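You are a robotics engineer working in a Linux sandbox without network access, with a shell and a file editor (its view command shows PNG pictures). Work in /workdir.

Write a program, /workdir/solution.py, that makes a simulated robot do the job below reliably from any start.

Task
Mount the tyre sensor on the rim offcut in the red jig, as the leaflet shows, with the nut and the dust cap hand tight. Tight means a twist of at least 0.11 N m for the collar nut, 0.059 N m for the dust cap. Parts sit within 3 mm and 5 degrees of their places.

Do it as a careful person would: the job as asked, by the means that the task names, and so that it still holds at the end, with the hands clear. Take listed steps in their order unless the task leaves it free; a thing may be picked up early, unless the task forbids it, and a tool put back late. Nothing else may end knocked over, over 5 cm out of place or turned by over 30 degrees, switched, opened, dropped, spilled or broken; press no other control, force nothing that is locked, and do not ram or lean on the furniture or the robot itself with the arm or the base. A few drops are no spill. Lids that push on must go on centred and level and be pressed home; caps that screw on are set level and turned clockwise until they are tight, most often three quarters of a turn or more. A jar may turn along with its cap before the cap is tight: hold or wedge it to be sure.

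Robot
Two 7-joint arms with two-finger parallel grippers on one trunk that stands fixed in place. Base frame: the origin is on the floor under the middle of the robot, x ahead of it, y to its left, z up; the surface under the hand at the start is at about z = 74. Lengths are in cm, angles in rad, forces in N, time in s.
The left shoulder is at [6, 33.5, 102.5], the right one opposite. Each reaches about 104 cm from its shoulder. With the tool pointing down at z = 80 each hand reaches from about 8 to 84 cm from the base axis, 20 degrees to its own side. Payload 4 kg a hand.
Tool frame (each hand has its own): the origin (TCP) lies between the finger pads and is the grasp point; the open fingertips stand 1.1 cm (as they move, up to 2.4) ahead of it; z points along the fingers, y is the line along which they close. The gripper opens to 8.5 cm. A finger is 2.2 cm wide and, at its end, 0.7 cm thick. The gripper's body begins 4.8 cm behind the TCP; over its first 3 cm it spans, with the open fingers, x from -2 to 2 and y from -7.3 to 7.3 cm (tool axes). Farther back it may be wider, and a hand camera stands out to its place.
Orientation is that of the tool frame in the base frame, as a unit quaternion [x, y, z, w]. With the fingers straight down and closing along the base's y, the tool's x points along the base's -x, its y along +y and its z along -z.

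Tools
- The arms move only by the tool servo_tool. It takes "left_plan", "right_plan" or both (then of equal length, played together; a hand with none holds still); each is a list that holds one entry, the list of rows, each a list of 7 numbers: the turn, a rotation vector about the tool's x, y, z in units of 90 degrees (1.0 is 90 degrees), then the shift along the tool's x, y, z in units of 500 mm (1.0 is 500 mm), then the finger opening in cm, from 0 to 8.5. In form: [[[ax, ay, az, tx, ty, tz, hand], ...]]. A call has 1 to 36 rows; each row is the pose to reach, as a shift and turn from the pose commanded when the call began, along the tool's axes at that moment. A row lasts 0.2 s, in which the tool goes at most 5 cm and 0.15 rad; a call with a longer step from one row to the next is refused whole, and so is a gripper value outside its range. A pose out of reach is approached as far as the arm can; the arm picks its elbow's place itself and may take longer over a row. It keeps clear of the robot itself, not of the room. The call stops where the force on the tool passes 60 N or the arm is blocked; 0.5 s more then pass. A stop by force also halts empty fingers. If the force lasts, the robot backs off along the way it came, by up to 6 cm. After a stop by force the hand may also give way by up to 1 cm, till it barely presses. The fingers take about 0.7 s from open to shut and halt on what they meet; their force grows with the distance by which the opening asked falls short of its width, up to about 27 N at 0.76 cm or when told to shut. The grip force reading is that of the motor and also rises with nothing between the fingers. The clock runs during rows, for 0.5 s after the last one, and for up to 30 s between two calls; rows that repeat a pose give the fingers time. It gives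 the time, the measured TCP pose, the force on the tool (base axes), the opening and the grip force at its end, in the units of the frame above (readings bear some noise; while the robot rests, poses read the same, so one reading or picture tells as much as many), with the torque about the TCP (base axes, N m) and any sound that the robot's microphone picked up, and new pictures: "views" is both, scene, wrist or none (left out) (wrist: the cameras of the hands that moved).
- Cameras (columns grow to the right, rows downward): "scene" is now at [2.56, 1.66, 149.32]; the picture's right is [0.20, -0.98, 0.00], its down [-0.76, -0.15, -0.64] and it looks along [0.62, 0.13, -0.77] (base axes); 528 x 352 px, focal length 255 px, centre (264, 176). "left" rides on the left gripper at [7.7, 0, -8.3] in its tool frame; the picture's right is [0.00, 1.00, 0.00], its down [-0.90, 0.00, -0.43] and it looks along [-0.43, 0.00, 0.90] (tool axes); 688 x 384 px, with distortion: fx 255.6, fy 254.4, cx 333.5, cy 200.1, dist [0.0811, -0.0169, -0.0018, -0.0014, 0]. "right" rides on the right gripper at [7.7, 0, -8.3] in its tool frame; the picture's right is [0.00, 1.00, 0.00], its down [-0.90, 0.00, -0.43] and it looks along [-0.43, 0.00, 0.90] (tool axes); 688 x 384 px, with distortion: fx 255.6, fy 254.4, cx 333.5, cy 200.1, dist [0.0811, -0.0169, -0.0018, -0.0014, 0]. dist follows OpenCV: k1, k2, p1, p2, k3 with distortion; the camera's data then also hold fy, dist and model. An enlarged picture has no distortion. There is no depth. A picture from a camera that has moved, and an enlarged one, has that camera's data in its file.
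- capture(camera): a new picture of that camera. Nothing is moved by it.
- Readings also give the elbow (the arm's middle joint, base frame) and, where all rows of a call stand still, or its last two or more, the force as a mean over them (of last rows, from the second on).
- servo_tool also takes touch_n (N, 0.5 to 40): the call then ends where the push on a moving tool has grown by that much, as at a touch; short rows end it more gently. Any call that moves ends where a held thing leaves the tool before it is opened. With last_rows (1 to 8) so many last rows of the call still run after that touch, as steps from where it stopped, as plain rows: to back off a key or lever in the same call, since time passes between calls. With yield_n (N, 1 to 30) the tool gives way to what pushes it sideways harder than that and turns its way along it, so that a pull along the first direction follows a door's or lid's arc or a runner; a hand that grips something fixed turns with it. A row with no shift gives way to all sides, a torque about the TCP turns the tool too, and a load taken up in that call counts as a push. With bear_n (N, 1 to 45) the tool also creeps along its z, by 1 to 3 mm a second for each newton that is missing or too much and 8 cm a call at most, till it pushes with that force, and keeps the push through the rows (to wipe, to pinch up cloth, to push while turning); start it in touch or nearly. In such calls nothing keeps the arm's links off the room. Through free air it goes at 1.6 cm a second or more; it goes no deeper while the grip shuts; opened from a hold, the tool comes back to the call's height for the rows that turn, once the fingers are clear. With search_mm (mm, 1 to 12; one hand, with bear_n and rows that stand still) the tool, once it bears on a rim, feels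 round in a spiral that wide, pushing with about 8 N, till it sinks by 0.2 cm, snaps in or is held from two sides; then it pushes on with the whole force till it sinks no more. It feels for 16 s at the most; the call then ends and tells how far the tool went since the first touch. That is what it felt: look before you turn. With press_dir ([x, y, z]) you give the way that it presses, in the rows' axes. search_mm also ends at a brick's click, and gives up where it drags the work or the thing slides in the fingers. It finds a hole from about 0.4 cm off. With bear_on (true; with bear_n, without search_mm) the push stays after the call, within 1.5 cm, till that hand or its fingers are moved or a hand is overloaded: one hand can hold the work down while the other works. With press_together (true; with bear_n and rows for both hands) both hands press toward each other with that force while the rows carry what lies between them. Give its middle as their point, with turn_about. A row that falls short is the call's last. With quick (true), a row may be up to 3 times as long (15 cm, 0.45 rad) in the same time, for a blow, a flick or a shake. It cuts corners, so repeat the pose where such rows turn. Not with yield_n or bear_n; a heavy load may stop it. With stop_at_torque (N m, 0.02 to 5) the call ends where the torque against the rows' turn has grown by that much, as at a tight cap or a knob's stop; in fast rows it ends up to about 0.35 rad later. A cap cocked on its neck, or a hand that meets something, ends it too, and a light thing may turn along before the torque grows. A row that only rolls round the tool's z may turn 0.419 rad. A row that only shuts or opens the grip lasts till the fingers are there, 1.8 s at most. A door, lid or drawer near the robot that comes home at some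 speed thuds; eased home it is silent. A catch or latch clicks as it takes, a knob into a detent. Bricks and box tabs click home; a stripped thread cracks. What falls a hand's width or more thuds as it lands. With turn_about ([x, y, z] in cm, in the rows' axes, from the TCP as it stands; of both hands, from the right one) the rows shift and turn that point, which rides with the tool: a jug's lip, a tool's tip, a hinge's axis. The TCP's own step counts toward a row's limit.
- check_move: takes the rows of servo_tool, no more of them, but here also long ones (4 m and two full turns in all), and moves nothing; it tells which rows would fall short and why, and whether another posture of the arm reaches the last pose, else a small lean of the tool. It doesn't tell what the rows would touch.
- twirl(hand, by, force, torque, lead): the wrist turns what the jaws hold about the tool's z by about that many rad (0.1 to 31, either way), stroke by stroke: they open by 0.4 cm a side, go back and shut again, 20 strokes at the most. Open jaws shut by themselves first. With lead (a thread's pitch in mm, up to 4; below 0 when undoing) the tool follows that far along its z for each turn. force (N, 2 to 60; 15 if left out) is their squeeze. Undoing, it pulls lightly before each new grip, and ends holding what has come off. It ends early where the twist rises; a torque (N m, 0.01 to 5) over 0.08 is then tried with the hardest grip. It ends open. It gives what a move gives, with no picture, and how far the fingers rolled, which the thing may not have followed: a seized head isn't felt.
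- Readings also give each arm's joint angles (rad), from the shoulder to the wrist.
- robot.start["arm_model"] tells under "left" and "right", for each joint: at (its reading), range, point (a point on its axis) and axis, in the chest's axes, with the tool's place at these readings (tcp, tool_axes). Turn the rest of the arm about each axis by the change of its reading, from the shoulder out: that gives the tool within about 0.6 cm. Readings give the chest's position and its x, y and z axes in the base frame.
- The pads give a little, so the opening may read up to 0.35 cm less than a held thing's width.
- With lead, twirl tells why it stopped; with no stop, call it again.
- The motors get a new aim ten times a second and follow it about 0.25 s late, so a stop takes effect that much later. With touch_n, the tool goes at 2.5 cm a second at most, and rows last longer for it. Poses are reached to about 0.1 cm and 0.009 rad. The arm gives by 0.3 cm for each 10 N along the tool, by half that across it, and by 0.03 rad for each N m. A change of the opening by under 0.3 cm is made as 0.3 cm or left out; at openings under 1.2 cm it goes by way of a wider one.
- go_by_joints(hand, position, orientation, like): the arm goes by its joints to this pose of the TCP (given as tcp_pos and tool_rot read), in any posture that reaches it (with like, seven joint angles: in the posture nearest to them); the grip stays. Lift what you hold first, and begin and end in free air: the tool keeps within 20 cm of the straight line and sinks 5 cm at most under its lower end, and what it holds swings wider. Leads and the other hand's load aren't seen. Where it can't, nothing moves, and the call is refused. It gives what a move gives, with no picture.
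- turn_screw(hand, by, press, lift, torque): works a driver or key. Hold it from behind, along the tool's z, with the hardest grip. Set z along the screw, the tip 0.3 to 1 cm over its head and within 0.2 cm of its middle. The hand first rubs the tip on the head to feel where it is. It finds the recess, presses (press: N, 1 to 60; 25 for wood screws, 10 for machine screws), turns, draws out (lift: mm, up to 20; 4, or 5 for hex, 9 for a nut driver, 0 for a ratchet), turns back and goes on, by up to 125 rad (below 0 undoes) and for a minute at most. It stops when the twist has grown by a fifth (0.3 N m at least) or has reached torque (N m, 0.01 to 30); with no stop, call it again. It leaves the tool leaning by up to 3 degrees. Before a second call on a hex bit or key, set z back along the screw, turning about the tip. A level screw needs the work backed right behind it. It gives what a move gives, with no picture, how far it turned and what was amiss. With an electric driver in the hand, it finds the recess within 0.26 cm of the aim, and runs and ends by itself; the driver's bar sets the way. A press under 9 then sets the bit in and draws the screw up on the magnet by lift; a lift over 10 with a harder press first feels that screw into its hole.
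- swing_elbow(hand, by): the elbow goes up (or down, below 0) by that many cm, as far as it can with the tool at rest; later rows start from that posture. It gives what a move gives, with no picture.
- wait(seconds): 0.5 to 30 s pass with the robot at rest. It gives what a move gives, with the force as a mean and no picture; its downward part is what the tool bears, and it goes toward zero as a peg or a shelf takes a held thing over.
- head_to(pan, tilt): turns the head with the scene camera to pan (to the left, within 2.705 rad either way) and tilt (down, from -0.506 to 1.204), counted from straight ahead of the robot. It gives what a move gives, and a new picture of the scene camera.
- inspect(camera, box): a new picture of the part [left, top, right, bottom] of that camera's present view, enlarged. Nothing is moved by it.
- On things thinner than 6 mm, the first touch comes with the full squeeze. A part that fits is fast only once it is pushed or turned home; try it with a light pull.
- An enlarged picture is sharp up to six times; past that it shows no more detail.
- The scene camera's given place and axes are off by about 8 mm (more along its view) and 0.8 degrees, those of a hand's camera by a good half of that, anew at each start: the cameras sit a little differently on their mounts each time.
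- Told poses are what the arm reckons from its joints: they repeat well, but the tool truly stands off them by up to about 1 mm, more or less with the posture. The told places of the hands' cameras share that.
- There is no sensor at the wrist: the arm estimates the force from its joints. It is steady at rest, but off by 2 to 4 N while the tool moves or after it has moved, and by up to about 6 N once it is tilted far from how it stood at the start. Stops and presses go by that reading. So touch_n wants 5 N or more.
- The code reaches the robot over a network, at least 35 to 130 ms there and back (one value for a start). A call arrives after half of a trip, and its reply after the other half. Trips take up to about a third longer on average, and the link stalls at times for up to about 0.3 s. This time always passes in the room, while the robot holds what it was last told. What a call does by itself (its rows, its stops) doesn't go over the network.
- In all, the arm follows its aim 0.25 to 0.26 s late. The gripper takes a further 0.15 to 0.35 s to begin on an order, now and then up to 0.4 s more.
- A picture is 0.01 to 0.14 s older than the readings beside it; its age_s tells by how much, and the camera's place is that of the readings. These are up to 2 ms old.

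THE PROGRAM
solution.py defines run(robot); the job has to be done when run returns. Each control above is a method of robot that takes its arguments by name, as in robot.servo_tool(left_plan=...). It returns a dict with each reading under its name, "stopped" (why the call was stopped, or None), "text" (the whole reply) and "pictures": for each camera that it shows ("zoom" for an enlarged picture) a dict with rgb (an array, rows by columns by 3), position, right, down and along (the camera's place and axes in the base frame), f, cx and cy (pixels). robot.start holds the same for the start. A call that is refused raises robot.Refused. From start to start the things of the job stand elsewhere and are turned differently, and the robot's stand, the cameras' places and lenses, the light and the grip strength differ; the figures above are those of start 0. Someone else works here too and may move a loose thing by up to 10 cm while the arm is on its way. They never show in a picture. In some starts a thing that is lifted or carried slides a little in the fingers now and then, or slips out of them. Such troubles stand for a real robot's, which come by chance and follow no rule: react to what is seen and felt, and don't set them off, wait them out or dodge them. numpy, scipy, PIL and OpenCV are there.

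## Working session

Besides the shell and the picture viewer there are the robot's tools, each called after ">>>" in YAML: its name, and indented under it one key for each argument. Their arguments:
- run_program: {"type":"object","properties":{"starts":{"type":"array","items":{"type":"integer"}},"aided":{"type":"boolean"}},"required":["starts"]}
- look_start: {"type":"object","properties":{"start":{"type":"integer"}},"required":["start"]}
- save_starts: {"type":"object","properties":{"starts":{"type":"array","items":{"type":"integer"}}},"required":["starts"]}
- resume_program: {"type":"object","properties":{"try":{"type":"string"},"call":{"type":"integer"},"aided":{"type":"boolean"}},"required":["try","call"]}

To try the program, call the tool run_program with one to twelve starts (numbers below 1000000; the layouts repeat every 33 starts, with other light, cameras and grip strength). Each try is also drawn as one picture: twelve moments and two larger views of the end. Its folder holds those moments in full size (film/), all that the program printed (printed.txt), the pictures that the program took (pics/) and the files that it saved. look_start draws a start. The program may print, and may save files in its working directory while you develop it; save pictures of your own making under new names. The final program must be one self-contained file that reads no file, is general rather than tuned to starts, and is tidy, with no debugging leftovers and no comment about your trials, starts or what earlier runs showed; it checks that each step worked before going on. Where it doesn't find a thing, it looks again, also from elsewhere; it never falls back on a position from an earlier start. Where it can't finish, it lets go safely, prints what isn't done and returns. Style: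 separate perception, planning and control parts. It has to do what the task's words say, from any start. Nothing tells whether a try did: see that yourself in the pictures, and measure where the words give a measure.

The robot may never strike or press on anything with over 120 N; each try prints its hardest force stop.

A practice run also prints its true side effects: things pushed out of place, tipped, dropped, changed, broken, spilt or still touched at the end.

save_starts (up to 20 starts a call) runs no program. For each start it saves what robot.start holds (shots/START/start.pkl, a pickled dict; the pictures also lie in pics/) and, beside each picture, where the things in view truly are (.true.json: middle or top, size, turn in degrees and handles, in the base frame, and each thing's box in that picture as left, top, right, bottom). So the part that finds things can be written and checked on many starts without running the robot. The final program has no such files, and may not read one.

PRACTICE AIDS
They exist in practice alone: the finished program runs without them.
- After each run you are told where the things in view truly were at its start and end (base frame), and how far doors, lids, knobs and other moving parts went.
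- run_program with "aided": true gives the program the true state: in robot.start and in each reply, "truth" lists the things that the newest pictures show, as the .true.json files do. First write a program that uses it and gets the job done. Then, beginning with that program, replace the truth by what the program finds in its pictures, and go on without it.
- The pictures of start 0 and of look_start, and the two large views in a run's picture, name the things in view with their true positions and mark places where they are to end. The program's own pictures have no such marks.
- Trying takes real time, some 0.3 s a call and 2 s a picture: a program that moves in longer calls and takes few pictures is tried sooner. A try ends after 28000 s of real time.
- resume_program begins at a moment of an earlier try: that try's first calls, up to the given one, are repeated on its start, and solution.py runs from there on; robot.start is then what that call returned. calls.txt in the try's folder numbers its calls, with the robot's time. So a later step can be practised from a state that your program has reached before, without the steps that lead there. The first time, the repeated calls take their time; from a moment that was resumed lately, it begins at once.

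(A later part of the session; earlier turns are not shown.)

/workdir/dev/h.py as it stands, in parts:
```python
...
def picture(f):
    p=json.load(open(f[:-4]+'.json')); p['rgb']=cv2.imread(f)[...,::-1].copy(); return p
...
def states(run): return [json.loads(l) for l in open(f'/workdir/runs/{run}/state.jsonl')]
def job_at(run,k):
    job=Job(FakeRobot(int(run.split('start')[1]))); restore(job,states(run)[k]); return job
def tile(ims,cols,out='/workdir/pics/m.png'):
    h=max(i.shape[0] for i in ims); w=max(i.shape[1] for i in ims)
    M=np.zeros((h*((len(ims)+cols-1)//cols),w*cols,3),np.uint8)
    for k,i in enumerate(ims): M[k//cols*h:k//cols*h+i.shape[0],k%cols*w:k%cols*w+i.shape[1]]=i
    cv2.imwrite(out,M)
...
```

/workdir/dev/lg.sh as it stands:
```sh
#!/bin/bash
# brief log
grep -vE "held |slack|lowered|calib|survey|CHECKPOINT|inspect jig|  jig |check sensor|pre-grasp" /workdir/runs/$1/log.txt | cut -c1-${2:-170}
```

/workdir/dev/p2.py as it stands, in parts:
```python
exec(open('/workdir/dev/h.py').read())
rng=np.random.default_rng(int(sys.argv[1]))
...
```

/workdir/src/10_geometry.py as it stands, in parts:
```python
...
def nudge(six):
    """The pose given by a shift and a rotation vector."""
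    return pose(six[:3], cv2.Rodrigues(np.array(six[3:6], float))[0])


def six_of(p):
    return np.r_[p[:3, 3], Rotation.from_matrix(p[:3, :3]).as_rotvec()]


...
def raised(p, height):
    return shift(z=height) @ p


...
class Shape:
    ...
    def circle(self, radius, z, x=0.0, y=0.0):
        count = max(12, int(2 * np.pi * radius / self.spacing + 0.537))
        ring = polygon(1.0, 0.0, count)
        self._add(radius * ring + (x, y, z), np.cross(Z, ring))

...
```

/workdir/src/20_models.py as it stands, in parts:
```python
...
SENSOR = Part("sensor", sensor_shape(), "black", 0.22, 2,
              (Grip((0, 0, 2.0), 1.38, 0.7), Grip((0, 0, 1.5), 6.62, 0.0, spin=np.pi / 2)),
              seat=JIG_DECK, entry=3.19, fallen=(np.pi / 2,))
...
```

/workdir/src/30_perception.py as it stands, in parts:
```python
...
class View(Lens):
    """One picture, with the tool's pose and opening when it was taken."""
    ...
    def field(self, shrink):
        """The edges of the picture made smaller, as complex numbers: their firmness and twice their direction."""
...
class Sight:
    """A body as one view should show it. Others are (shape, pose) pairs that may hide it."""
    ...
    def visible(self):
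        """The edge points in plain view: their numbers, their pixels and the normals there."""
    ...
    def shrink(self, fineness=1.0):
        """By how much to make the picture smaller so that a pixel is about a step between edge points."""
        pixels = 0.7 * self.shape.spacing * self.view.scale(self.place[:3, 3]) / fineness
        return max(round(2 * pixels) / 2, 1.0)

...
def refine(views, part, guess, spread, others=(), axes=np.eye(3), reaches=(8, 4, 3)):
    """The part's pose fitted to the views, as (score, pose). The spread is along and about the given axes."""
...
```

```bash
cd /workdir; dev/lg.sh 038_start3 | sed -n 43,62p; echo; dev/lg.sh 038_start9 | sed -n 51,74p; cat runs/038_start9/pics.txt | awk '{print $1}' | tr '\n' ' '; ls runs/038_start9/pics | grep png | tr '\n' ' '
```

```text
160   part above its seat by -0.13 [0.043 0.039]
168   check grommet 0.76 [ 0.036 -0.011  5.083 -0.002 -0.002  1.309]
168 STEP fit the grommet None
172   flat rim [(352, 0.94, array([75.358, 35.886,  0.915,  0.005,  0.009, -1.576]))]
172 taking rim 0 [75.361 35.877 76.056 -0.    -0.    -1.576] [75.771 35.875 77.803  0.    -0.     1.566]
177   gripped 5.56 [ 0.011 -0.03  -0.024 -0.001 -0.004  0.   ] [-2.5  0.8  0. ]
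178 placing rim 0.11 [65.088  4.226 82.163  0.004  0.001  1.418]
178 DROP rim 2.0 0.2 1.5
181 TROUBLE practice drop 8.53 [67.07  4.67 88.43]
187   flat rim [(149, 0.75, array([64.82 ,  4.553,  1.602, -0.184,  0.217, -1.714]))]
188 TROUBLE there is no way to take the rim 8.53 [61.77  0.38 89.87]
194   flat rim [(155, 0.75, array([64.723,  4.036,  1.538, -0.187,  0.228, -1.712]))]
195 TROUBLE there is no way to take the rim 8.53 [60.13  0.31 89.86]
201   flat rim [(142, 0.73, array([64.747,  4.691,  1.937, -0.304,  0.395, -1.684]))]
202 TROUBLE there is no way to take the rim 8.53 [60.   -0.12 89.93]
208   flat rim [(151, 0.75, array([64.716,  4.047,  1.556, -0.194,  0.236, -1.71 ]))]
209 TROUBLE there is no way to take the rim 8.53 [60.28  0.4  89.92]
215   flat rim [(156, 0.78, array([64.774,  4.692,  1.535, -0.234,  0.306, -1.699]))]
216 TROUBLE there is no way to take the rim 8.53 [60.04 -0.15 89.86]
222   flat rim [(133, 0.72, array([64.716,  4.692,  2.026, -0.339,  0.418, -1.682]))]

181 TROUBLE practice drop 4.32 [61.86 13.4  87.67]
188   flat grommet [(144, 0.81, array([61.489, 12.836,  7.159,  0.21 , -0.   ,  0.001]))]
189 taking grommet 0 [61.489 12.836 82.213  0.21   0.     0.   ] [61.489 12.999 84.408 -0.09  -0.     1.571]
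193   gripped 1.88 [-0.012 -0.034  0.027 -0.     0.    -0.003] [-1.   0.3  3.2]
194 placing grommet 1.11 [61.815 13.341 82.137 -0.264  0.144  1.075]
203   part above its seat by -0.01 [-0.016  0.04 ]
211   check grommet 0.73 [-0.082 -0.066  5.025 -0.004  0.005  1.571]
211 STEP fit the grommet None
215   flat rim [(365, 0.96, array([70.465, 31.147,  0.905,  0.005,  0.003, -1.57 ]))]
215 taking rim 0 [70.464 31.142 75.96   0.     0.    -1.57 ] [70.874 31.142 77.708  0.     0.     1.572]
220   gripped 5.6 [ 0.021  0.027  0.011  0.001 -0.001 -0.001] [-0.5  0.5  3.2]
221 placing rim 0.23 [61.859 12.593 82.041  0.001 -0.002  1.072]
221 DROP rim 2.0 6.0 0.9
224 TROUBLE practice drop 8.53 [63.75 12.02 87.76]
231   flat rim [(113, 0.66, array([64.618, 10.632,  0.086,  0.209, -0.486, -2.035]))]
231   leaning rim [(240, 0.75, array([63.425, 11.392,  4.47 , -0.662,  1.116, -1.827])), (240, 0.75, array([63.425, 11.392,  4.469, -0.662,  1.116, -1.827]))]
232 TROUBLE there is no way to take the rim 8.53 [58.92  8.02 89.02]
238   flat rim [(149, 0.72, array([63.937, 11.062,  0.65 ,  0.035, -0.139, -2.07 ]))]
239 TROUBLE there is no way to take the rim 8.53 [59.63  6.93 89.03]
245   flat rim [(150, 0.72, array([63.728, 11.162,  1.168, -0.014,  0.021, -2.06 ]))]
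246 TROUBLE there is no way to take the rim 8.53 [59.41  7.05 89.06]
252   flat rim [(161, 0.72, array([63.999, 11.004,  0.262,  0.068, -0.081, -2.063]))]
253 TROUBLE there is no way to take the rim 8.53 [59.33  7.09 89.05]
259   flat rim [(149, 0.72, array([63.964, 11.021,  0.558,  0.035, -0.141, -2.069]))]
4 5 6 7 8 9 10 12 14 16 19 21 24 26 29 40 42 43 45 51 59 61 62 65 70 72 73 76 81 83 84 87 93 102 104 106 108 110 112 114 116 118 124 132 134 135 137 143 144 146 147 154 155 157 158 160 162 164 170 172 174 186 188 189 191 196 197 199 200 207 208 210 211 213 215 218 229 231 232 236 238 239 243 245 246 250 252 253 257 259 260 264 266 267 271 273 274 000_left.png 000_right.png 000_scene.png 005_left.png 006_zoom.png 007_zoom.png 008_zoom.png 009_zoom.png 010_zoom.png 011_zoom.png 014_zoom.png 016_zoom.png 019_zoom.png 023_zoom.png 026_zoom.png 030_zoom.png 032_zoom.png 036_zoom.png 051_zoom.png 053_zoom.png 054_zoom.png 057_zoom.png 065_zoom.png 074_zoom.png 077_zoom.png 078_zoom.png 082_zoom.png 088_zoom.png 090_zoom.png 091_zoom.png 095_zoom.png 101_zoom.png 103_zoom.png 104_zoom.png 108_zoom.png 115_zoom.png 125_zoom.png 127_zoom.png 129_left.png 131_zoom.png 133_zoom.png 136_left.png 138_zoom.png 140_zoom.png 143_zoom.png 149_zoom.png 158_zoom.png 160_zoom.png 161_zoom.png 164_zoom.png 170_zoom.png 171_zoom.png 173_zoom.png 174_zoom.png 182_zoom.png 183_zoom.png 185_zoom.png 186_zoom.png 188_zoom.png 190_zoom.png 192_zoom.png 199_zoom.png 201_zoom.png 203_zoom.png 216_zoom.png 218_zoom.png 219_zoom.png 221_zoom.png 227_zoom.png 228_zoom.png 230_zoom.png 231_zoom.png 238_zoom.png 239_zoom.png 241_zoom.png 243_zoom.png 245_zoom.png 247_zoom.png 250_zoom.png 262_zoom.png 264_zoom.png 265_zoom.png 270_zoom.png 272_zoom.png 273_zoom.png 277_zoom.png 279_zoom.png 280_zoom.png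 285_zoom.png 287_zoom.png 288_zoom.png 292_zoom.png 294_zoom.png 295_zoom.png 300_zoom.png 302_zoom.png 303_zoom.png 307_zoom.png 309_zoom.png 310_zoom.png 
```

```bash
cd /workdir; cat >> dev/h.py <<'EOF'
def pic_file(run,call):
    calls=[int(l.split()[0]) for l in open(f'/workdir/runs/{run}/pics.txt') if l.split()[0].isdigit()]
    fs=[f for f in sorted(glob.glob(f'/workdir/runs/{run}/pics/*.png'),key=lambda f:int(os.path.basename(f).split('_')[0])) if not os.path.basename(f).startswith('000')]
    fs=fs[len(fs)-len(calls):]
    return fs[calls.index(call)]
def job_before(run,call):
    st=states(run); k=max(i for i,d in enumerate(st) if d['call']<=call); return job_at(run,k)
def view_at(run,call,job,opening=3.0): return View(picture(pic_file(run,call)),job.eye,opening)
EOF
cat > dev/show.py <<'EOF'
exec(open('/workdir/dev/h.py').read())
ims=[];run=None;sc=0.7;cols=3
for a in sys.argv[1:]:
    if a.startswith('-s'): sc=float(a[2:])
    elif a.startswith('-c'): cols=int(a[2:])
    elif 'start' in a: run=a
    else:
        im=cv2.imread(pic_file(run,int(a))); im=np.clip(255*(im/255.)**0.7,0,255).astype(np.uint8); im=cv2.resize(im,None,fx=sc,fy=sc,interpolation=cv2.INTER_AREA)
        cv2.putText(im,run+' '+a,(3,12),0,0.4,(0,255,255)); ims.append(im)
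if os.path.exists('/workdir/pics/m.png'): os.remove('/workdir/pics/m.png')
tile(ims,cols)
EOF
python3 dev/show.py 038_start3 185 187 192 038_start9 229 231 238 59 65 87
```

```text
(no output)
```

View /workdir/pics/m.png

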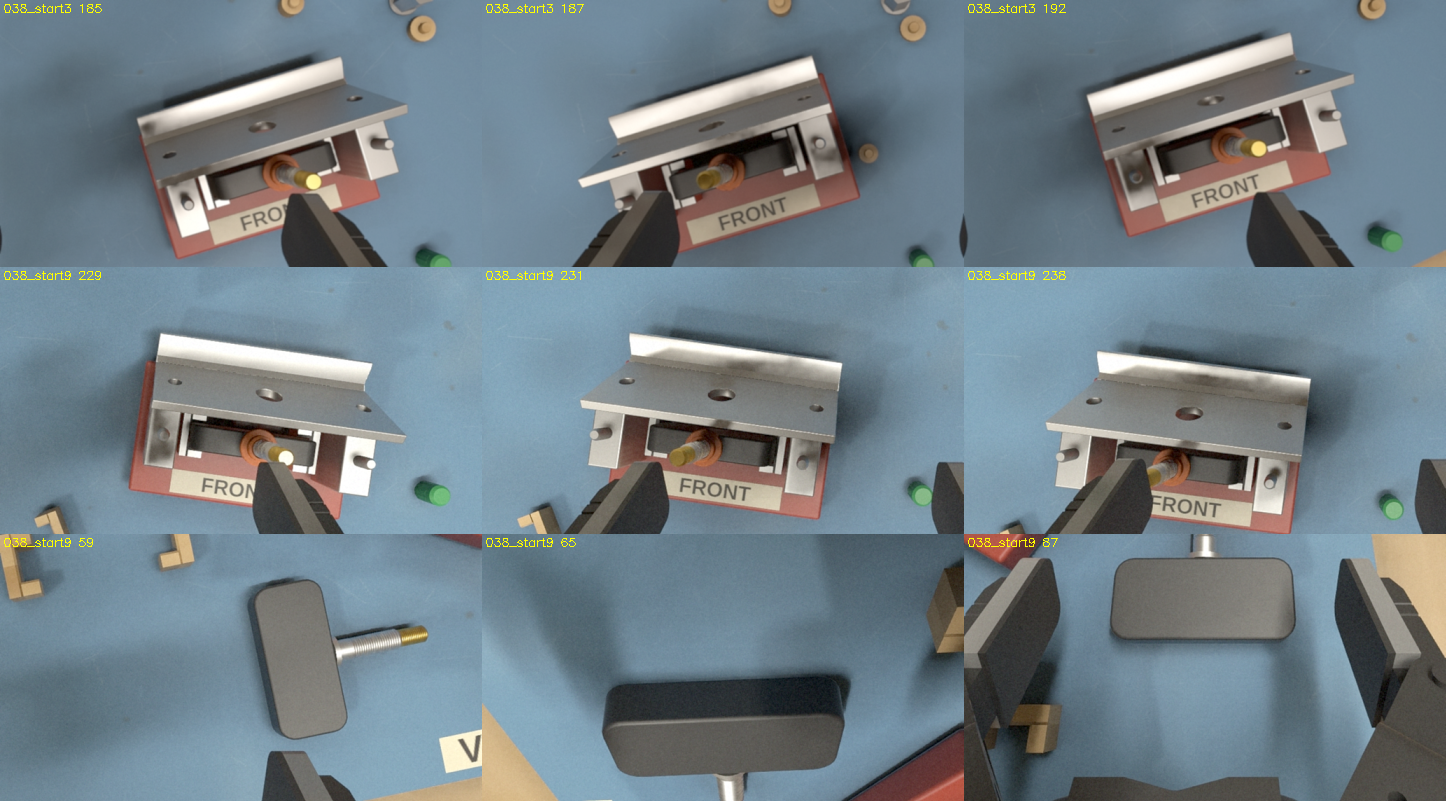

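```bash
cd /workdir; cat > dev/q1.py <<'EOF'
exec(open('/workdir/dev/h.py').read())
run='038_start9'; job=job_before(run,59); vs=[view_at(run,c,job,8.0) for c in (59,61)]
pl=raised(nudge(np.array([53.492,20.007,0.758,-0.027,2.223,2.206])),job.scene.level)
s,pl=refine(vs,SENSOR,pl,(0.2,0.2,0.2,0.05,0.05,0.05)); print(s,six_of(pl))
ims=[]
for v in vs:
    t=Sight(v,SENSOR.shape,pl,(v.hand,)); im=cv2.resize(np.clip(255*(v.rgb[...,::-1]/255.)**0.6,0,255).astype(np.uint8),None,fx=2,fy=2,interpolation=cv2.INTER_CUBIC)
    c,px,n=t.visible(); sh=t.shrink(2.5); f=v.field(sh); sp=np.rint((px+.5)/sh-.5).astype(int)
    val=(f[sp[:,1],sp[:,0]]*(n[:,0]-1j*n[:,1])**2).real
    for p,a in zip(px,val): cv2.circle(im,tuple(int(round(16*((q+.5)*2-.5))) for q in p),24,(0,255,0) if a>.5 else (0,0,255),-1,cv2.LINE_AA,4)
    m=((px.min(0)+px.max(0))).astype(float); ims.append(cv2.getRectSubPix(im,(620,540),tuple(m)))
tile(ims,2)
EOF
rm pics/m.png; python3 dev/q1.py
```

```text
0.53586246073246 [53.49 20.01 75.81 -0.03  2.22  2.21]
```

View /workdir/pics/m.png

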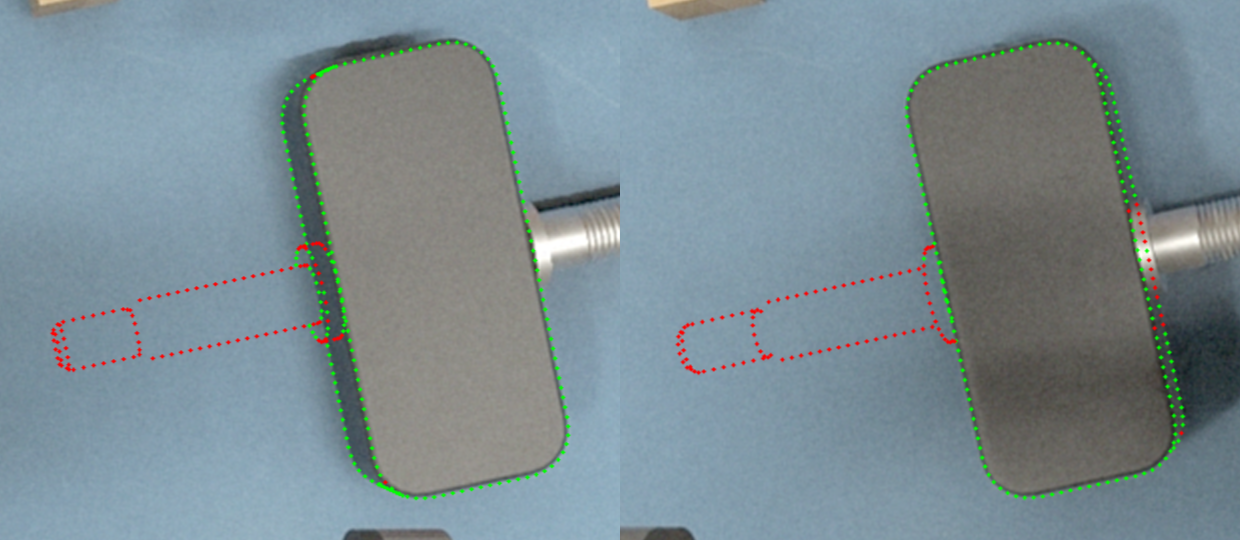

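```bash
cd /workdir; ls; ls src dev; wc -l src/*; cat build.sh; cat src/0* 2>/dev/null; cat src/10_geometry.py src/20_models.py
```

```text
build.sh
dev
mont.py
pics
runs
shots
solution.py
src
src_v1
start0
summ.py
dev:
base.py
c1.py
cal0.py
cal1.py
cal2.py
drops.py
e1.py
e10.py
e11.py
e12.py
e13.py
e14.py
e15.py
e16.py
e2.py
e3.py
e4.py
e5.py
e6.py
e7.py
e8.py
e9.py
e_rim.py
fing.py
fit0.py
h.py
head.py
lg.sh
load.py
m6.npy
meas.py
meas2.py
p1.py
p2.py
q1.py
run_dev.py
shot.py
show.py
side.py
t1.py
t2.py
t3.py
t4.py
t5.py
t6.py
t7.py
t8.py
t9.py
t_survey.py
util.py
x0.py
x1.py
x6.npy
x6b.npy

src:
10_geometry.py
20_models.py
30_perception.py
40_planning.py
50_control.py
60_job.py
70_run.py
  188 src/10_geometry.py
  241 src/20_models.py
  432 src/30_perception.py
  308 src/40_planning.py
  101 src/50_control.py
  474 src/60_job.py
    4 src/70_run.py
 1748 total
#!/bin/bash
# usage: build.sh            -> dev build;  build.sh RUN CALL [extra files] -> dev build resuming from a checkpoint;  build.sh final
cd /workdir
if [ "$1" = final ]; then
  cat src/*.py | grep -v '#DBG$' > solution.py
else
  cat src/[0-6]*.py dev/run_dev.py > solution.py
  if [ -n "$2" ] && [ -d "runs/$1" ]; then
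    echo "STATE=$(grep "^{\"call\": $2," runs/$1/state.jsonl | tail -1)" >> solution.py; shift 2
  fi
  [ -n "$1" ] && cat "$@" >> solution.py
fi
python3 -c "exec(open('solution.py').read())"
import contextlib
import functools
import itertools
from dataclasses import dataclass

import cv2
import numpy as np
from scipy.optimize import least_squares
from scipy.spatial import ConvexHull
from scipy.spatial.transform import Rotation

# ======================================================================================
# Geometry. Lengths are in cm, angles in rad; a pose is a 4 x 4 matrix.
# ======================================================================================

X, Y, Z = np.eye(3)


def unit(v):
    v = np.asarray(v, float)
    return v / np.maximum(np.linalg.norm(v, axis=-1, keepdims=True), 1e-12)


def pose(position=(0, 0, 0), axes=np.eye(3)):
    out = np.eye(4)
    out[:3, :3], out[:3, 3] = axes, position
    return out


def shift(x=0.0, y=0.0, z=0.0):
    return pose((x, y, z))


def turn(axis, angle):
    return pose(axes=cv2.Rodrigues(np.asarray(axis, float) * angle)[0])


def nudge(six):
    """The pose given by a shift and a rotation vector."""
    return pose(six[:3], cv2.Rodrigues(np.array(six[3:6], float))[0])


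def six_of(p):
    return np.r_[p[:3, 3], Rotation.from_matrix(p[:3, :3]).as_rotvec()]


def inverse(p):
    return pose(-p[:3, :3].T @ p[:3, 3], p[:3, :3].T)


def apply(p, points):
    return np.asarray(points, float) @ p[:3, :3].T + p[:3, 3]


def heading(p):
    return float(np.arctan2(p[1, 0], p[0, 0]))


def lean(p):
    """How far a pose's z axis is off the vertical."""
    return float(np.arccos(np.clip(p[2, 2], -1, 1)))


def wrap(angle, period=2 * np.pi):
    return (angle + period / 2) % period - period / 2


def upright(position, yaw=0.0):
    return shift(*position) @ turn(Z, yaw)


def raised(p, height):
    return shift(z=height) @ p


def distance(a, b):
    return float(np.linalg.norm(a[:3, 3] - b[:3, 3]))


def swing(start, end):
    """The rotation vector that takes one direction to another by the shortest way."""
    axis = np.cross(start, end)
    return unit(axis) * np.arctan2(np.linalg.norm(axis), np.dot(start, end))


def polygon(radius, z, count):
    angles = np.arange(count) * 2 * np.pi / count
    return np.stack([radius * np.cos(angles), radius * np.sin(angles), np.full(count, float(z))], axis=1)


class Shape:
    """Sample points on the edges of a body, with the convex solids that can hide them."""

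    SKIN = 0.02

    def __init__(self, spacing):
        self.spacing = spacing
        self.points, self.tangents, self.radii = np.zeros((0, 3)), np.zeros((0, 3)), np.zeros(0)
        self.faces = np.zeros((0, 2, 3))
        self.solids, self.corners = [], np.zeros((0, 3))

    def _add(self, points, tangents, radius=0.0, faces=0.0):
        for r in ([radius, -radius] if radius else [0.0]):
            self.points = np.vstack([self.points, points])
            self.tangents = np.vstack([self.tangents, np.broadcast_to(tangents, points.shape)])
            self.radii = np.r_[self.radii, np.full(len(points), r)]
            self.faces = np.vstack([self.faces, np.broadcast_to(faces, (len(points), 2, 3))])

    def line(self, a, b, radius=0.0, faces=0.0):
        """A sharp edge, the outline of a rod, or the rounded edge between faces with these two normals."""
        a, b = np.array(a, float), np.array(b, float)
        count = max(1, int(np.linalg.norm(b - a) / self.spacing + 0.537))
        self._add(a + np.outer((np.arange(count) + 0.5) / count, b - a), unit(b - a), radius, faces)

    def loop(self, points):
        for a, b in zip(points, np.roll(points, -1, axis=0)):
            self.line(a, b)

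    def circle(self, radius, z, x=0.0, y=0.0):
        count = max(12, int(2 * np.pi * radius / self.spacing + 0.537))
        ring = polygon(1.0, 0.0, count)
        self._add(radius * ring + (x, y, z), np.cross(Z, ring))

    def solid(self, corners, bevel=0.0):
        corners = np.array(corners, float)
        planes = ConvexHull(corners).equations
        planes = planes[np.unique(planes.round(5), axis=0, return_index=True)[1]]
        self.solids.append(planes + (0, 0, 0, self.SKIN + 0.3 * bevel))
        self.corners = np.vstack([self.corners, corners])

    def prism(self, face, sweep, edges=True):
        face = np.array(face, float)
        self.solid(np.vstack([face, face + sweep]))
        if edges:
            self.loop(face)
            self.loop(face + sweep)
            for corner in face:
                self.line(corner, corner + sweep)

    def box(self, xs, ys, zs, bevel=0.0, edges=True):
        self.solid(list(itertools.product(xs, ys, zs)), bevel)
        core = [(min(s) + bevel, max(s) - bevel) for s in (xs, ys, zs)]
        for a, b in itertools.combinations(itertools.product(*core), 2):
            across = np.equal(a, b)
            if edges and across.sum() == 2:
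                self.line(a, b, bevel, np.diag(np.sign(a - np.mean(core, axis=1)))[across])

    def drum(self, radius, low, high, x=0.0, y=0.0, top_radius=None):
        """An upright cylinder, or with a top radius a cone, without its end circles."""
        self.solid(np.vstack([polygon(radius, low, 16), polygon(top_radius or radius, high, 16)]) + (x, y, 0))
        if top_radius is None:
            self.line((x, y, low), (x, y, high), radius)

    def join(self, other, place):
        """Take in another body that stands at this pose in this one's frame."""
        axes = place[:3, :3].T
        self.points = np.vstack([self.points, apply(place, other.points)])
        self.tangents = np.vstack([self.tangents, other.tangents @ axes])
        self.radii = np.r_[self.radii, other.radii]
        self.faces = np.vstack([self.faces, other.faces @ axes])
        self.solids += [planes @ inverse(place) for planes in other.solids]
        self.corners = np.vstack([self.corners, apply(place, other.corners)])

    def contour(self, eye, chosen=slice(None)):
        """The edge points as they lie for an eye at this place in the body's frame."""
        points = self.points[chosen]
        return points + self.radii[chosen, None] * unit(np.cross(self.tangents[chosen], points - eye))

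    def on_surface(self, eye):
        """Which of the contour points lie on the part of a rounded edge that really exists."""
        outward = self.contour(eye) - self.points
        return np.all(np.einsum("nk,nfk->nf", outward, self.faces) >= 0, axis=1)

    def hides(self, eye, points):
        """Which points the body hides from the eye, both given in its own frame."""
        hidden = np.zeros(len(points), bool)
        for planes in self.solids:
            start = planes[:, :3] @ eye + planes[:, 3]
            rate = (points - eye) @ planes[:, :3].T
            cut = -start / np.where(np.abs(rate) < 1e-9, 1e-9, rate)
            enter = np.where(rate <= -1e-9, cut, 0.0).max(axis=1)
            leave = np.where(rate > -1e-9, cut, 1.0).min(axis=1)
            hidden |= np.maximum(enter, 0.0) < np.minimum(leave, 1.0)
        return hidden

    def gap(self, points):
        """How far, at least, the nearest of these points is outside the body."""
        return min((points @ planes[:, :3].T + planes[:, 3]).max(axis=1).min() for planes in self.solids)

# ======================================================================================
# Models. A part's frame has its origin in the middle of its underside, with z up.
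# ======================================================================================

JIG_DECK, JIG_POSTS, PIN_SPAN = 1.8, 5.25, 5.1
SENSOR_COLLAR, STEM_TIP = 3.2, 7.2
LABEL = np.array([(-4.0, -3.7, JIG_DECK), (4.0, -3.7, JIG_DECK), (4.0, -2.3, JIG_DECK), (-4.0, -2.3, JIG_DECK)])


def jig_shape():
    shape = Shape(0.3)
    shape.box((-6.5, 6.5), (-4.0, 4.0), (0.0, JIG_DECK), 0.25)
    shape.loop(LABEL)
    wall = ((0.0, JIG_DECK), (0.0, 2.99), (0.15, 3.19), (0.5, 3.19), (0.5, JIG_DECK))
    for end in (-1, 1):
        shape.box((end * 4.3, end * 5.9), (-1.79, 1.79), (JIG_DECK, JIG_POSTS), 0.06)
        shape.drum(0.3, JIG_POSTS, 6.19, end * PIN_SPAN)
        shape.circle(0.3, JIG_POSTS, end * PIN_SPAN)
        shape.circle(0.2, 6.39, end * PIN_SPAN)
        shape.prism([(end * (3.4 + out), -1.25, z) for out, z in wall], (0, 2.5, 0))
        for side in (-1, 1):
            shape.prism([(end * 2.65, side * (0.75 + out), z) for out, z in wall], (end * 0.75, 0, 0))
    return shape


def sensor_shape():
    shape = Shape(0.15)
    profile = []
    for quarter, (x, z) in enumerate(((2.62, 2.26), (-2.62, 2.26), (-2.62, 0.69), (2.62, 0.69))):
        arc = [np.array((np.cos(a), 0, np.sin(a))) for a in (quarter + np.linspace(0, 1, 5)) * np.pi / 2]
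        profile += [(x, -0.69, z) + 0.69 * outward for outward in arc]
        shape.line((x, -0.69, z), (x, 0.69, z), 0.69, (arc[0], arc[-1]))
    shape.prism(profile, (0, 1.38, 0), edges=False)
    shape.loop(profile)
    shape.loop(profile + 1.38 * Y[None])
    for radius, low, high in ((0.75, 2.95, SENSOR_COLLAR), (0.458, SENSOR_COLLAR, 5.87), (0.376, 6.0, 7.1)):
        shape.drum(radius, low, high)
        shape.circle(radius, low)
    shape.drum(0.376, 7.1, STEM_TIP, top_radius=0.3)
    for radius, z in ((0.75, SENSOR_COLLAR), (0.376, 7.1), (0.3, STEM_TIP)):
        shape.circle(radius, z)
    return shape


def grommet_shape():
    shape = Shape(0.1)
    for radius, low, high in ((0.95, 0.0, 0.25), (0.66, 0.25, 0.71)):
        shape.drum(radius, low, high)
        shape.circle(radius, low)
        shape.circle(radius, high)
    shape.circle(0.48, 0.0)
    shape.circle(0.48, 0.71)
    return shape


def rim_shape():
    shape = Shape(0.3)
    plate = ((-2.37, 0.0), (-2.37, 0.4), (2.35, 0.4), (2.5, 0.0))
    bend = ((2.35, 0.4), (2.8, 0.8), (3.2, 0.65), (2.5, 0.0))
    lip = ((2.8, 0.8), (2.8, 1.95), (3.0, 2.1), (3.2, 1.95), (3.2, 0.65))
    for face in (plate, bend, lip):
        shape.prism([(-6.19, y, z) for y, z in face], (12.38, 0, 0), edges=False)
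    profile = plate[:3] + lip + plate[3:]
    for y, z in profile:
        shape.line((-6.19, y, z), (6.19, y, z))
    for end in (-1, 1):
        shape.loop([(end * 6.19, y, z) for y, z in profile])
    for x, radius in ((-PIN_SPAN, 0.39), (0.0, 0.72), (PIN_SPAN, 0.39)):
        shape.circle(radius, 0.0, x)
        shape.circle(radius, 0.4, x)
    return shape


def nut_shape():
    shape = Shape(0.1)
    shape.drum(0.945, 0.0, 0.17)
    shape.prism(polygon(0.814, 0.22, 6), (0, 0, 1.65))
    for radius, z in ((0.945, 0.0), (0.945, 0.17), (0.49, 0.0), (0.49, 1.87)):
        shape.circle(radius, z)
    return shape


def cap_shape():
    shape = Shape(0.08)
    shape.drum(0.646, 0.0, 1.4)
    shape.drum(0.646, 1.4, 1.56, top_radius=0.5)
    for radius, z in ((0.646, 0.0), (0.646, 1.4), (0.5, 1.56), (0.4, 0.0)):
        shape.circle(radius, z)
    return shape


def tip_lead(opening):
    """How far the fingertips stand ahead of the TCP at this opening."""
    return float(np.sqrt(5.75**2 - (opening / 2 - 0.55) ** 2) - 3.3)


@functools.lru_cache(maxsize=64)
def hand_shape(opening):
    """The hand in the tool frame. Only the pads have edges; the rest hides things and takes up room."""
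    shape = Shape(0.15)
    tip = tip_lead(opening)
    pad = ((-1.1, 3.75), (-1.1, 1.4), (-0.75, 0.0), (0.75, 0.0), (1.1, 1.4), (1.1, 3.75))
    back = ((0.7, 0.6), (1.25, 0.7), (1.75, 3.8), (0.7, 3.8))
    links = ((0.05, 3.7), (1.75, 3.4), (3.2, 4.6), (max(3.2, 5.6 - opening / 2), 9.0), (0.6 - opening / 2, 9.0))
    for side in (-1, 1):
        shape.prism([(x, side * opening / 2, tip - up) for x, up in pad], (0, side * 0.75, 0))
        for half, face in ((0.9, back), (2.0, links)):
            shape.prism([(-half, side * (opening / 2 + out), tip - up) for out, up in face], (2 * half, 0, 0), False)
    shape.box((-2.0, 2.0), (-3.0, 3.0), (-8.0, -4.8), edges=False)
    shape.box((-3.9, 3.9), (-4.3, 4.3), (-14.0, -7.8), edges=False)
    shape.box((-6.8, -3.9), (-2.2, 2.2), (-15.0, -8.0), edges=False)
    shape.box((-4.7, 8.0), (-4.7, 4.7), (-31.0, -14.0), edges=False)
    return shape


def camera_shape():
    shape = Shape(1.0)
    shape.box((6.0, 10.6), (-1.8, 1.8), (-12.0, -7.4), edges=False)
    return shape


CAMERA_BODY = camera_shape()


@dataclass(frozen=True)
class Grip:
    """A way to hold a thing, in its own frame."""

    point: tuple  # what goes between the pads
    width: float
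    depth: float  # how far the fingertips reach past that point
    spin: float = 0.0  # the pads close along y, turned by this about z
    pitch: float = 0.0  # the lean of the fingers that suits best
    play: float = 1.4  # how much wider the fingers are opened to get round it
    shut: float = 0.0  # the opening that is asked for to hold it

    @property
    def opening(self):
        return self.width + self.play


@dataclass(frozen=True, eq=False)
class Part:
    name: str
    shape: Shape
    colour: str
    cover: float  # the least share of that colour around its middle
    turns: int  # how often it looks the same in a full turn about its z; 0 if it is round
    grips: tuple = ()  # the best one first
    seat: float = 0.0  # the height of its underside in the jig's frame once it is set in place
    entry: float = JIG_DECK + STEM_TIP  # that height where it first meets what is there
    fallen: tuple = ()  # the angles about its x at which it can lie after a fall

    def middle(self):
        return (self.shape.corners.min(axis=0) + self.shape.corners.max(axis=0)) / 2

    def radius(self):
        return float(np.linalg.norm(self.shape.corners - self.middle, axis=1).max())

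    @property
    def small(self):
        return self.radius < 2

    @property
    def flat_tilts(self):
        """The turns from upright in which it can rest on a level top."""
        return [turn(X, roll) for roll in (0.0, *self.fallen)]

    @property
    def all_tilts(self):
        """Turns from upright that are spread over all the ways in which it may lean on something."""
        if self.small:
            return [turn(X, roll) for roll in np.linspace(0, np.pi, 10)]
        return [turn(axis, angle) for angle in np.arange(0.3, 1.6, 0.3)
                for axis in polygon(1.0, 0.0, int(18 * np.sin(angle)) + 1)]

    def resting(self, tilt):
        """Its pose with this tilt, on the plane z = 0 with its middle over the origin."""
        x, y, _ = apply(tilt, self.middle)
        return shift(-x, -y, -apply(tilt, self.shape.corners)[:, 2].min()) @ tilt

    def yaws(self, tilt):
        """The headings to try when looking for it."""
        turns = self.turns if abs(tilt[2, 2]) > 0.99 else 1
        step = min(0.26, 2 * self.shape.spacing / self.radius)
        return np.arange(0, 2 * np.pi / turns, step) if turns else [0.0]

    def tidied(self, place):
        """A measured pose without a lean that is only noise; a small part that does lean gets a level x axis."""
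        if np.sin(lean(place)) < 0.1:
            axes = turn(Z, heading(place)) @ turn(X, np.pi * (place[2, 2] < 0))
        elif self.small:
            axes = turn(Z, np.arctan2(place[0, 2], -place[1, 2])) @ turn(X, lean(place))
        else:
            return place
        return shift(*apply(place, self.middle)) @ axes @ shift(*-self.middle)


JIG = Part("jig", jig_shape(), "red", 0.35, 1)
SENSOR = Part("sensor", sensor_shape(), "black", 0.22, 2,
              (Grip((0, 0, 2.0), 1.38, 0.7), Grip((0, 0, 1.5), 6.62, 0.0, spin=np.pi / 2)),
              seat=JIG_DECK, entry=3.19, fallen=(np.pi / 2,))
GROMMET = Part("grommet", grommet_shape(), "orange", 0.25, 0,
               (Grip((0, 0, 0.12), 1.9, 0.35, pitch=0.3), Grip((0, 0, 0.5), 1.32, 0.17, shut=1.2)),
               seat=JIG_DECK + SENSOR_COLLAR, fallen=(np.pi,))
RIM = Part("rim", rim_shape(), "grey", 0.6, 1,
           tuple(Grip((x, 0.41, 0.3), 5.57, depth, play=1.9) for x in (0.0, -3.5, 3.5) for depth in (0.55, 0.22)),
           seat=JIG_POSTS, fallen=(-2.82,))
NUT = Part("collar nut", nut_shape(), "grey", 0.25, 6,
           (Grip((0, 0, 1.25), 1.41, 0.5, pitch=0.2), Grip((0, 0, 1.0), 1.41, 0.0), Grip((0, 0, 0.1), 1.89, 0.4)),
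           seat=6.38, fallen=(1.71, np.pi))
CAP = Part("dust cap", cap_shape(), "green", 0.35, 0,
           (Grip((0, 0, 0.9), 1.29, 0.45, pitch=0.1), Grip((0, 0, 0.75), 1.29, -0.05)),
           seat=8.23, fallen=(np.pi / 2, np.pi))
ORDER = (SENSOR, GROMMET, RIM, NUT, CAP)

POST_GRIPS = [Grip((end * PIN_SPAN, 0, 4.5), width, 0.6, spin)
              for end in (-1, 1) for width, spin in ((3.58, 0.0), (1.6, np.pi / 2))]
RIM_GRIPS = [Grip((x, 0.41, JIG_POSTS + 0.3), 5.57, 0.55) for x in (-2.5, 0.0, 2.5)]


def assembly(seated):
    """The jig and the parts that sit on it, given with their poses in its frame, as one thing."""
    shape = jig_shape()
    for part, inner in seated.items():
        shape.join(part.shape, inner)
    return Part(JIG.name, shape, RIM.colour if RIM in seated else JIG.colour, 0.2, 1)


@dataclass(frozen=True)
class Thread:
    lead: float  # in mm
    home: float  # the height of the part's underside in the jig's frame once it is screwed down
    torque: float  # in N m, with a good margin over what counts as tight
    snug: float  # how much further the shut fingers may roll after that


THREADS = {NUT: Thread(1.0, 5.75, 0.16, 1.2), CAP: Thread(0.8, 8.05, 0.10, 0.6)}
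```

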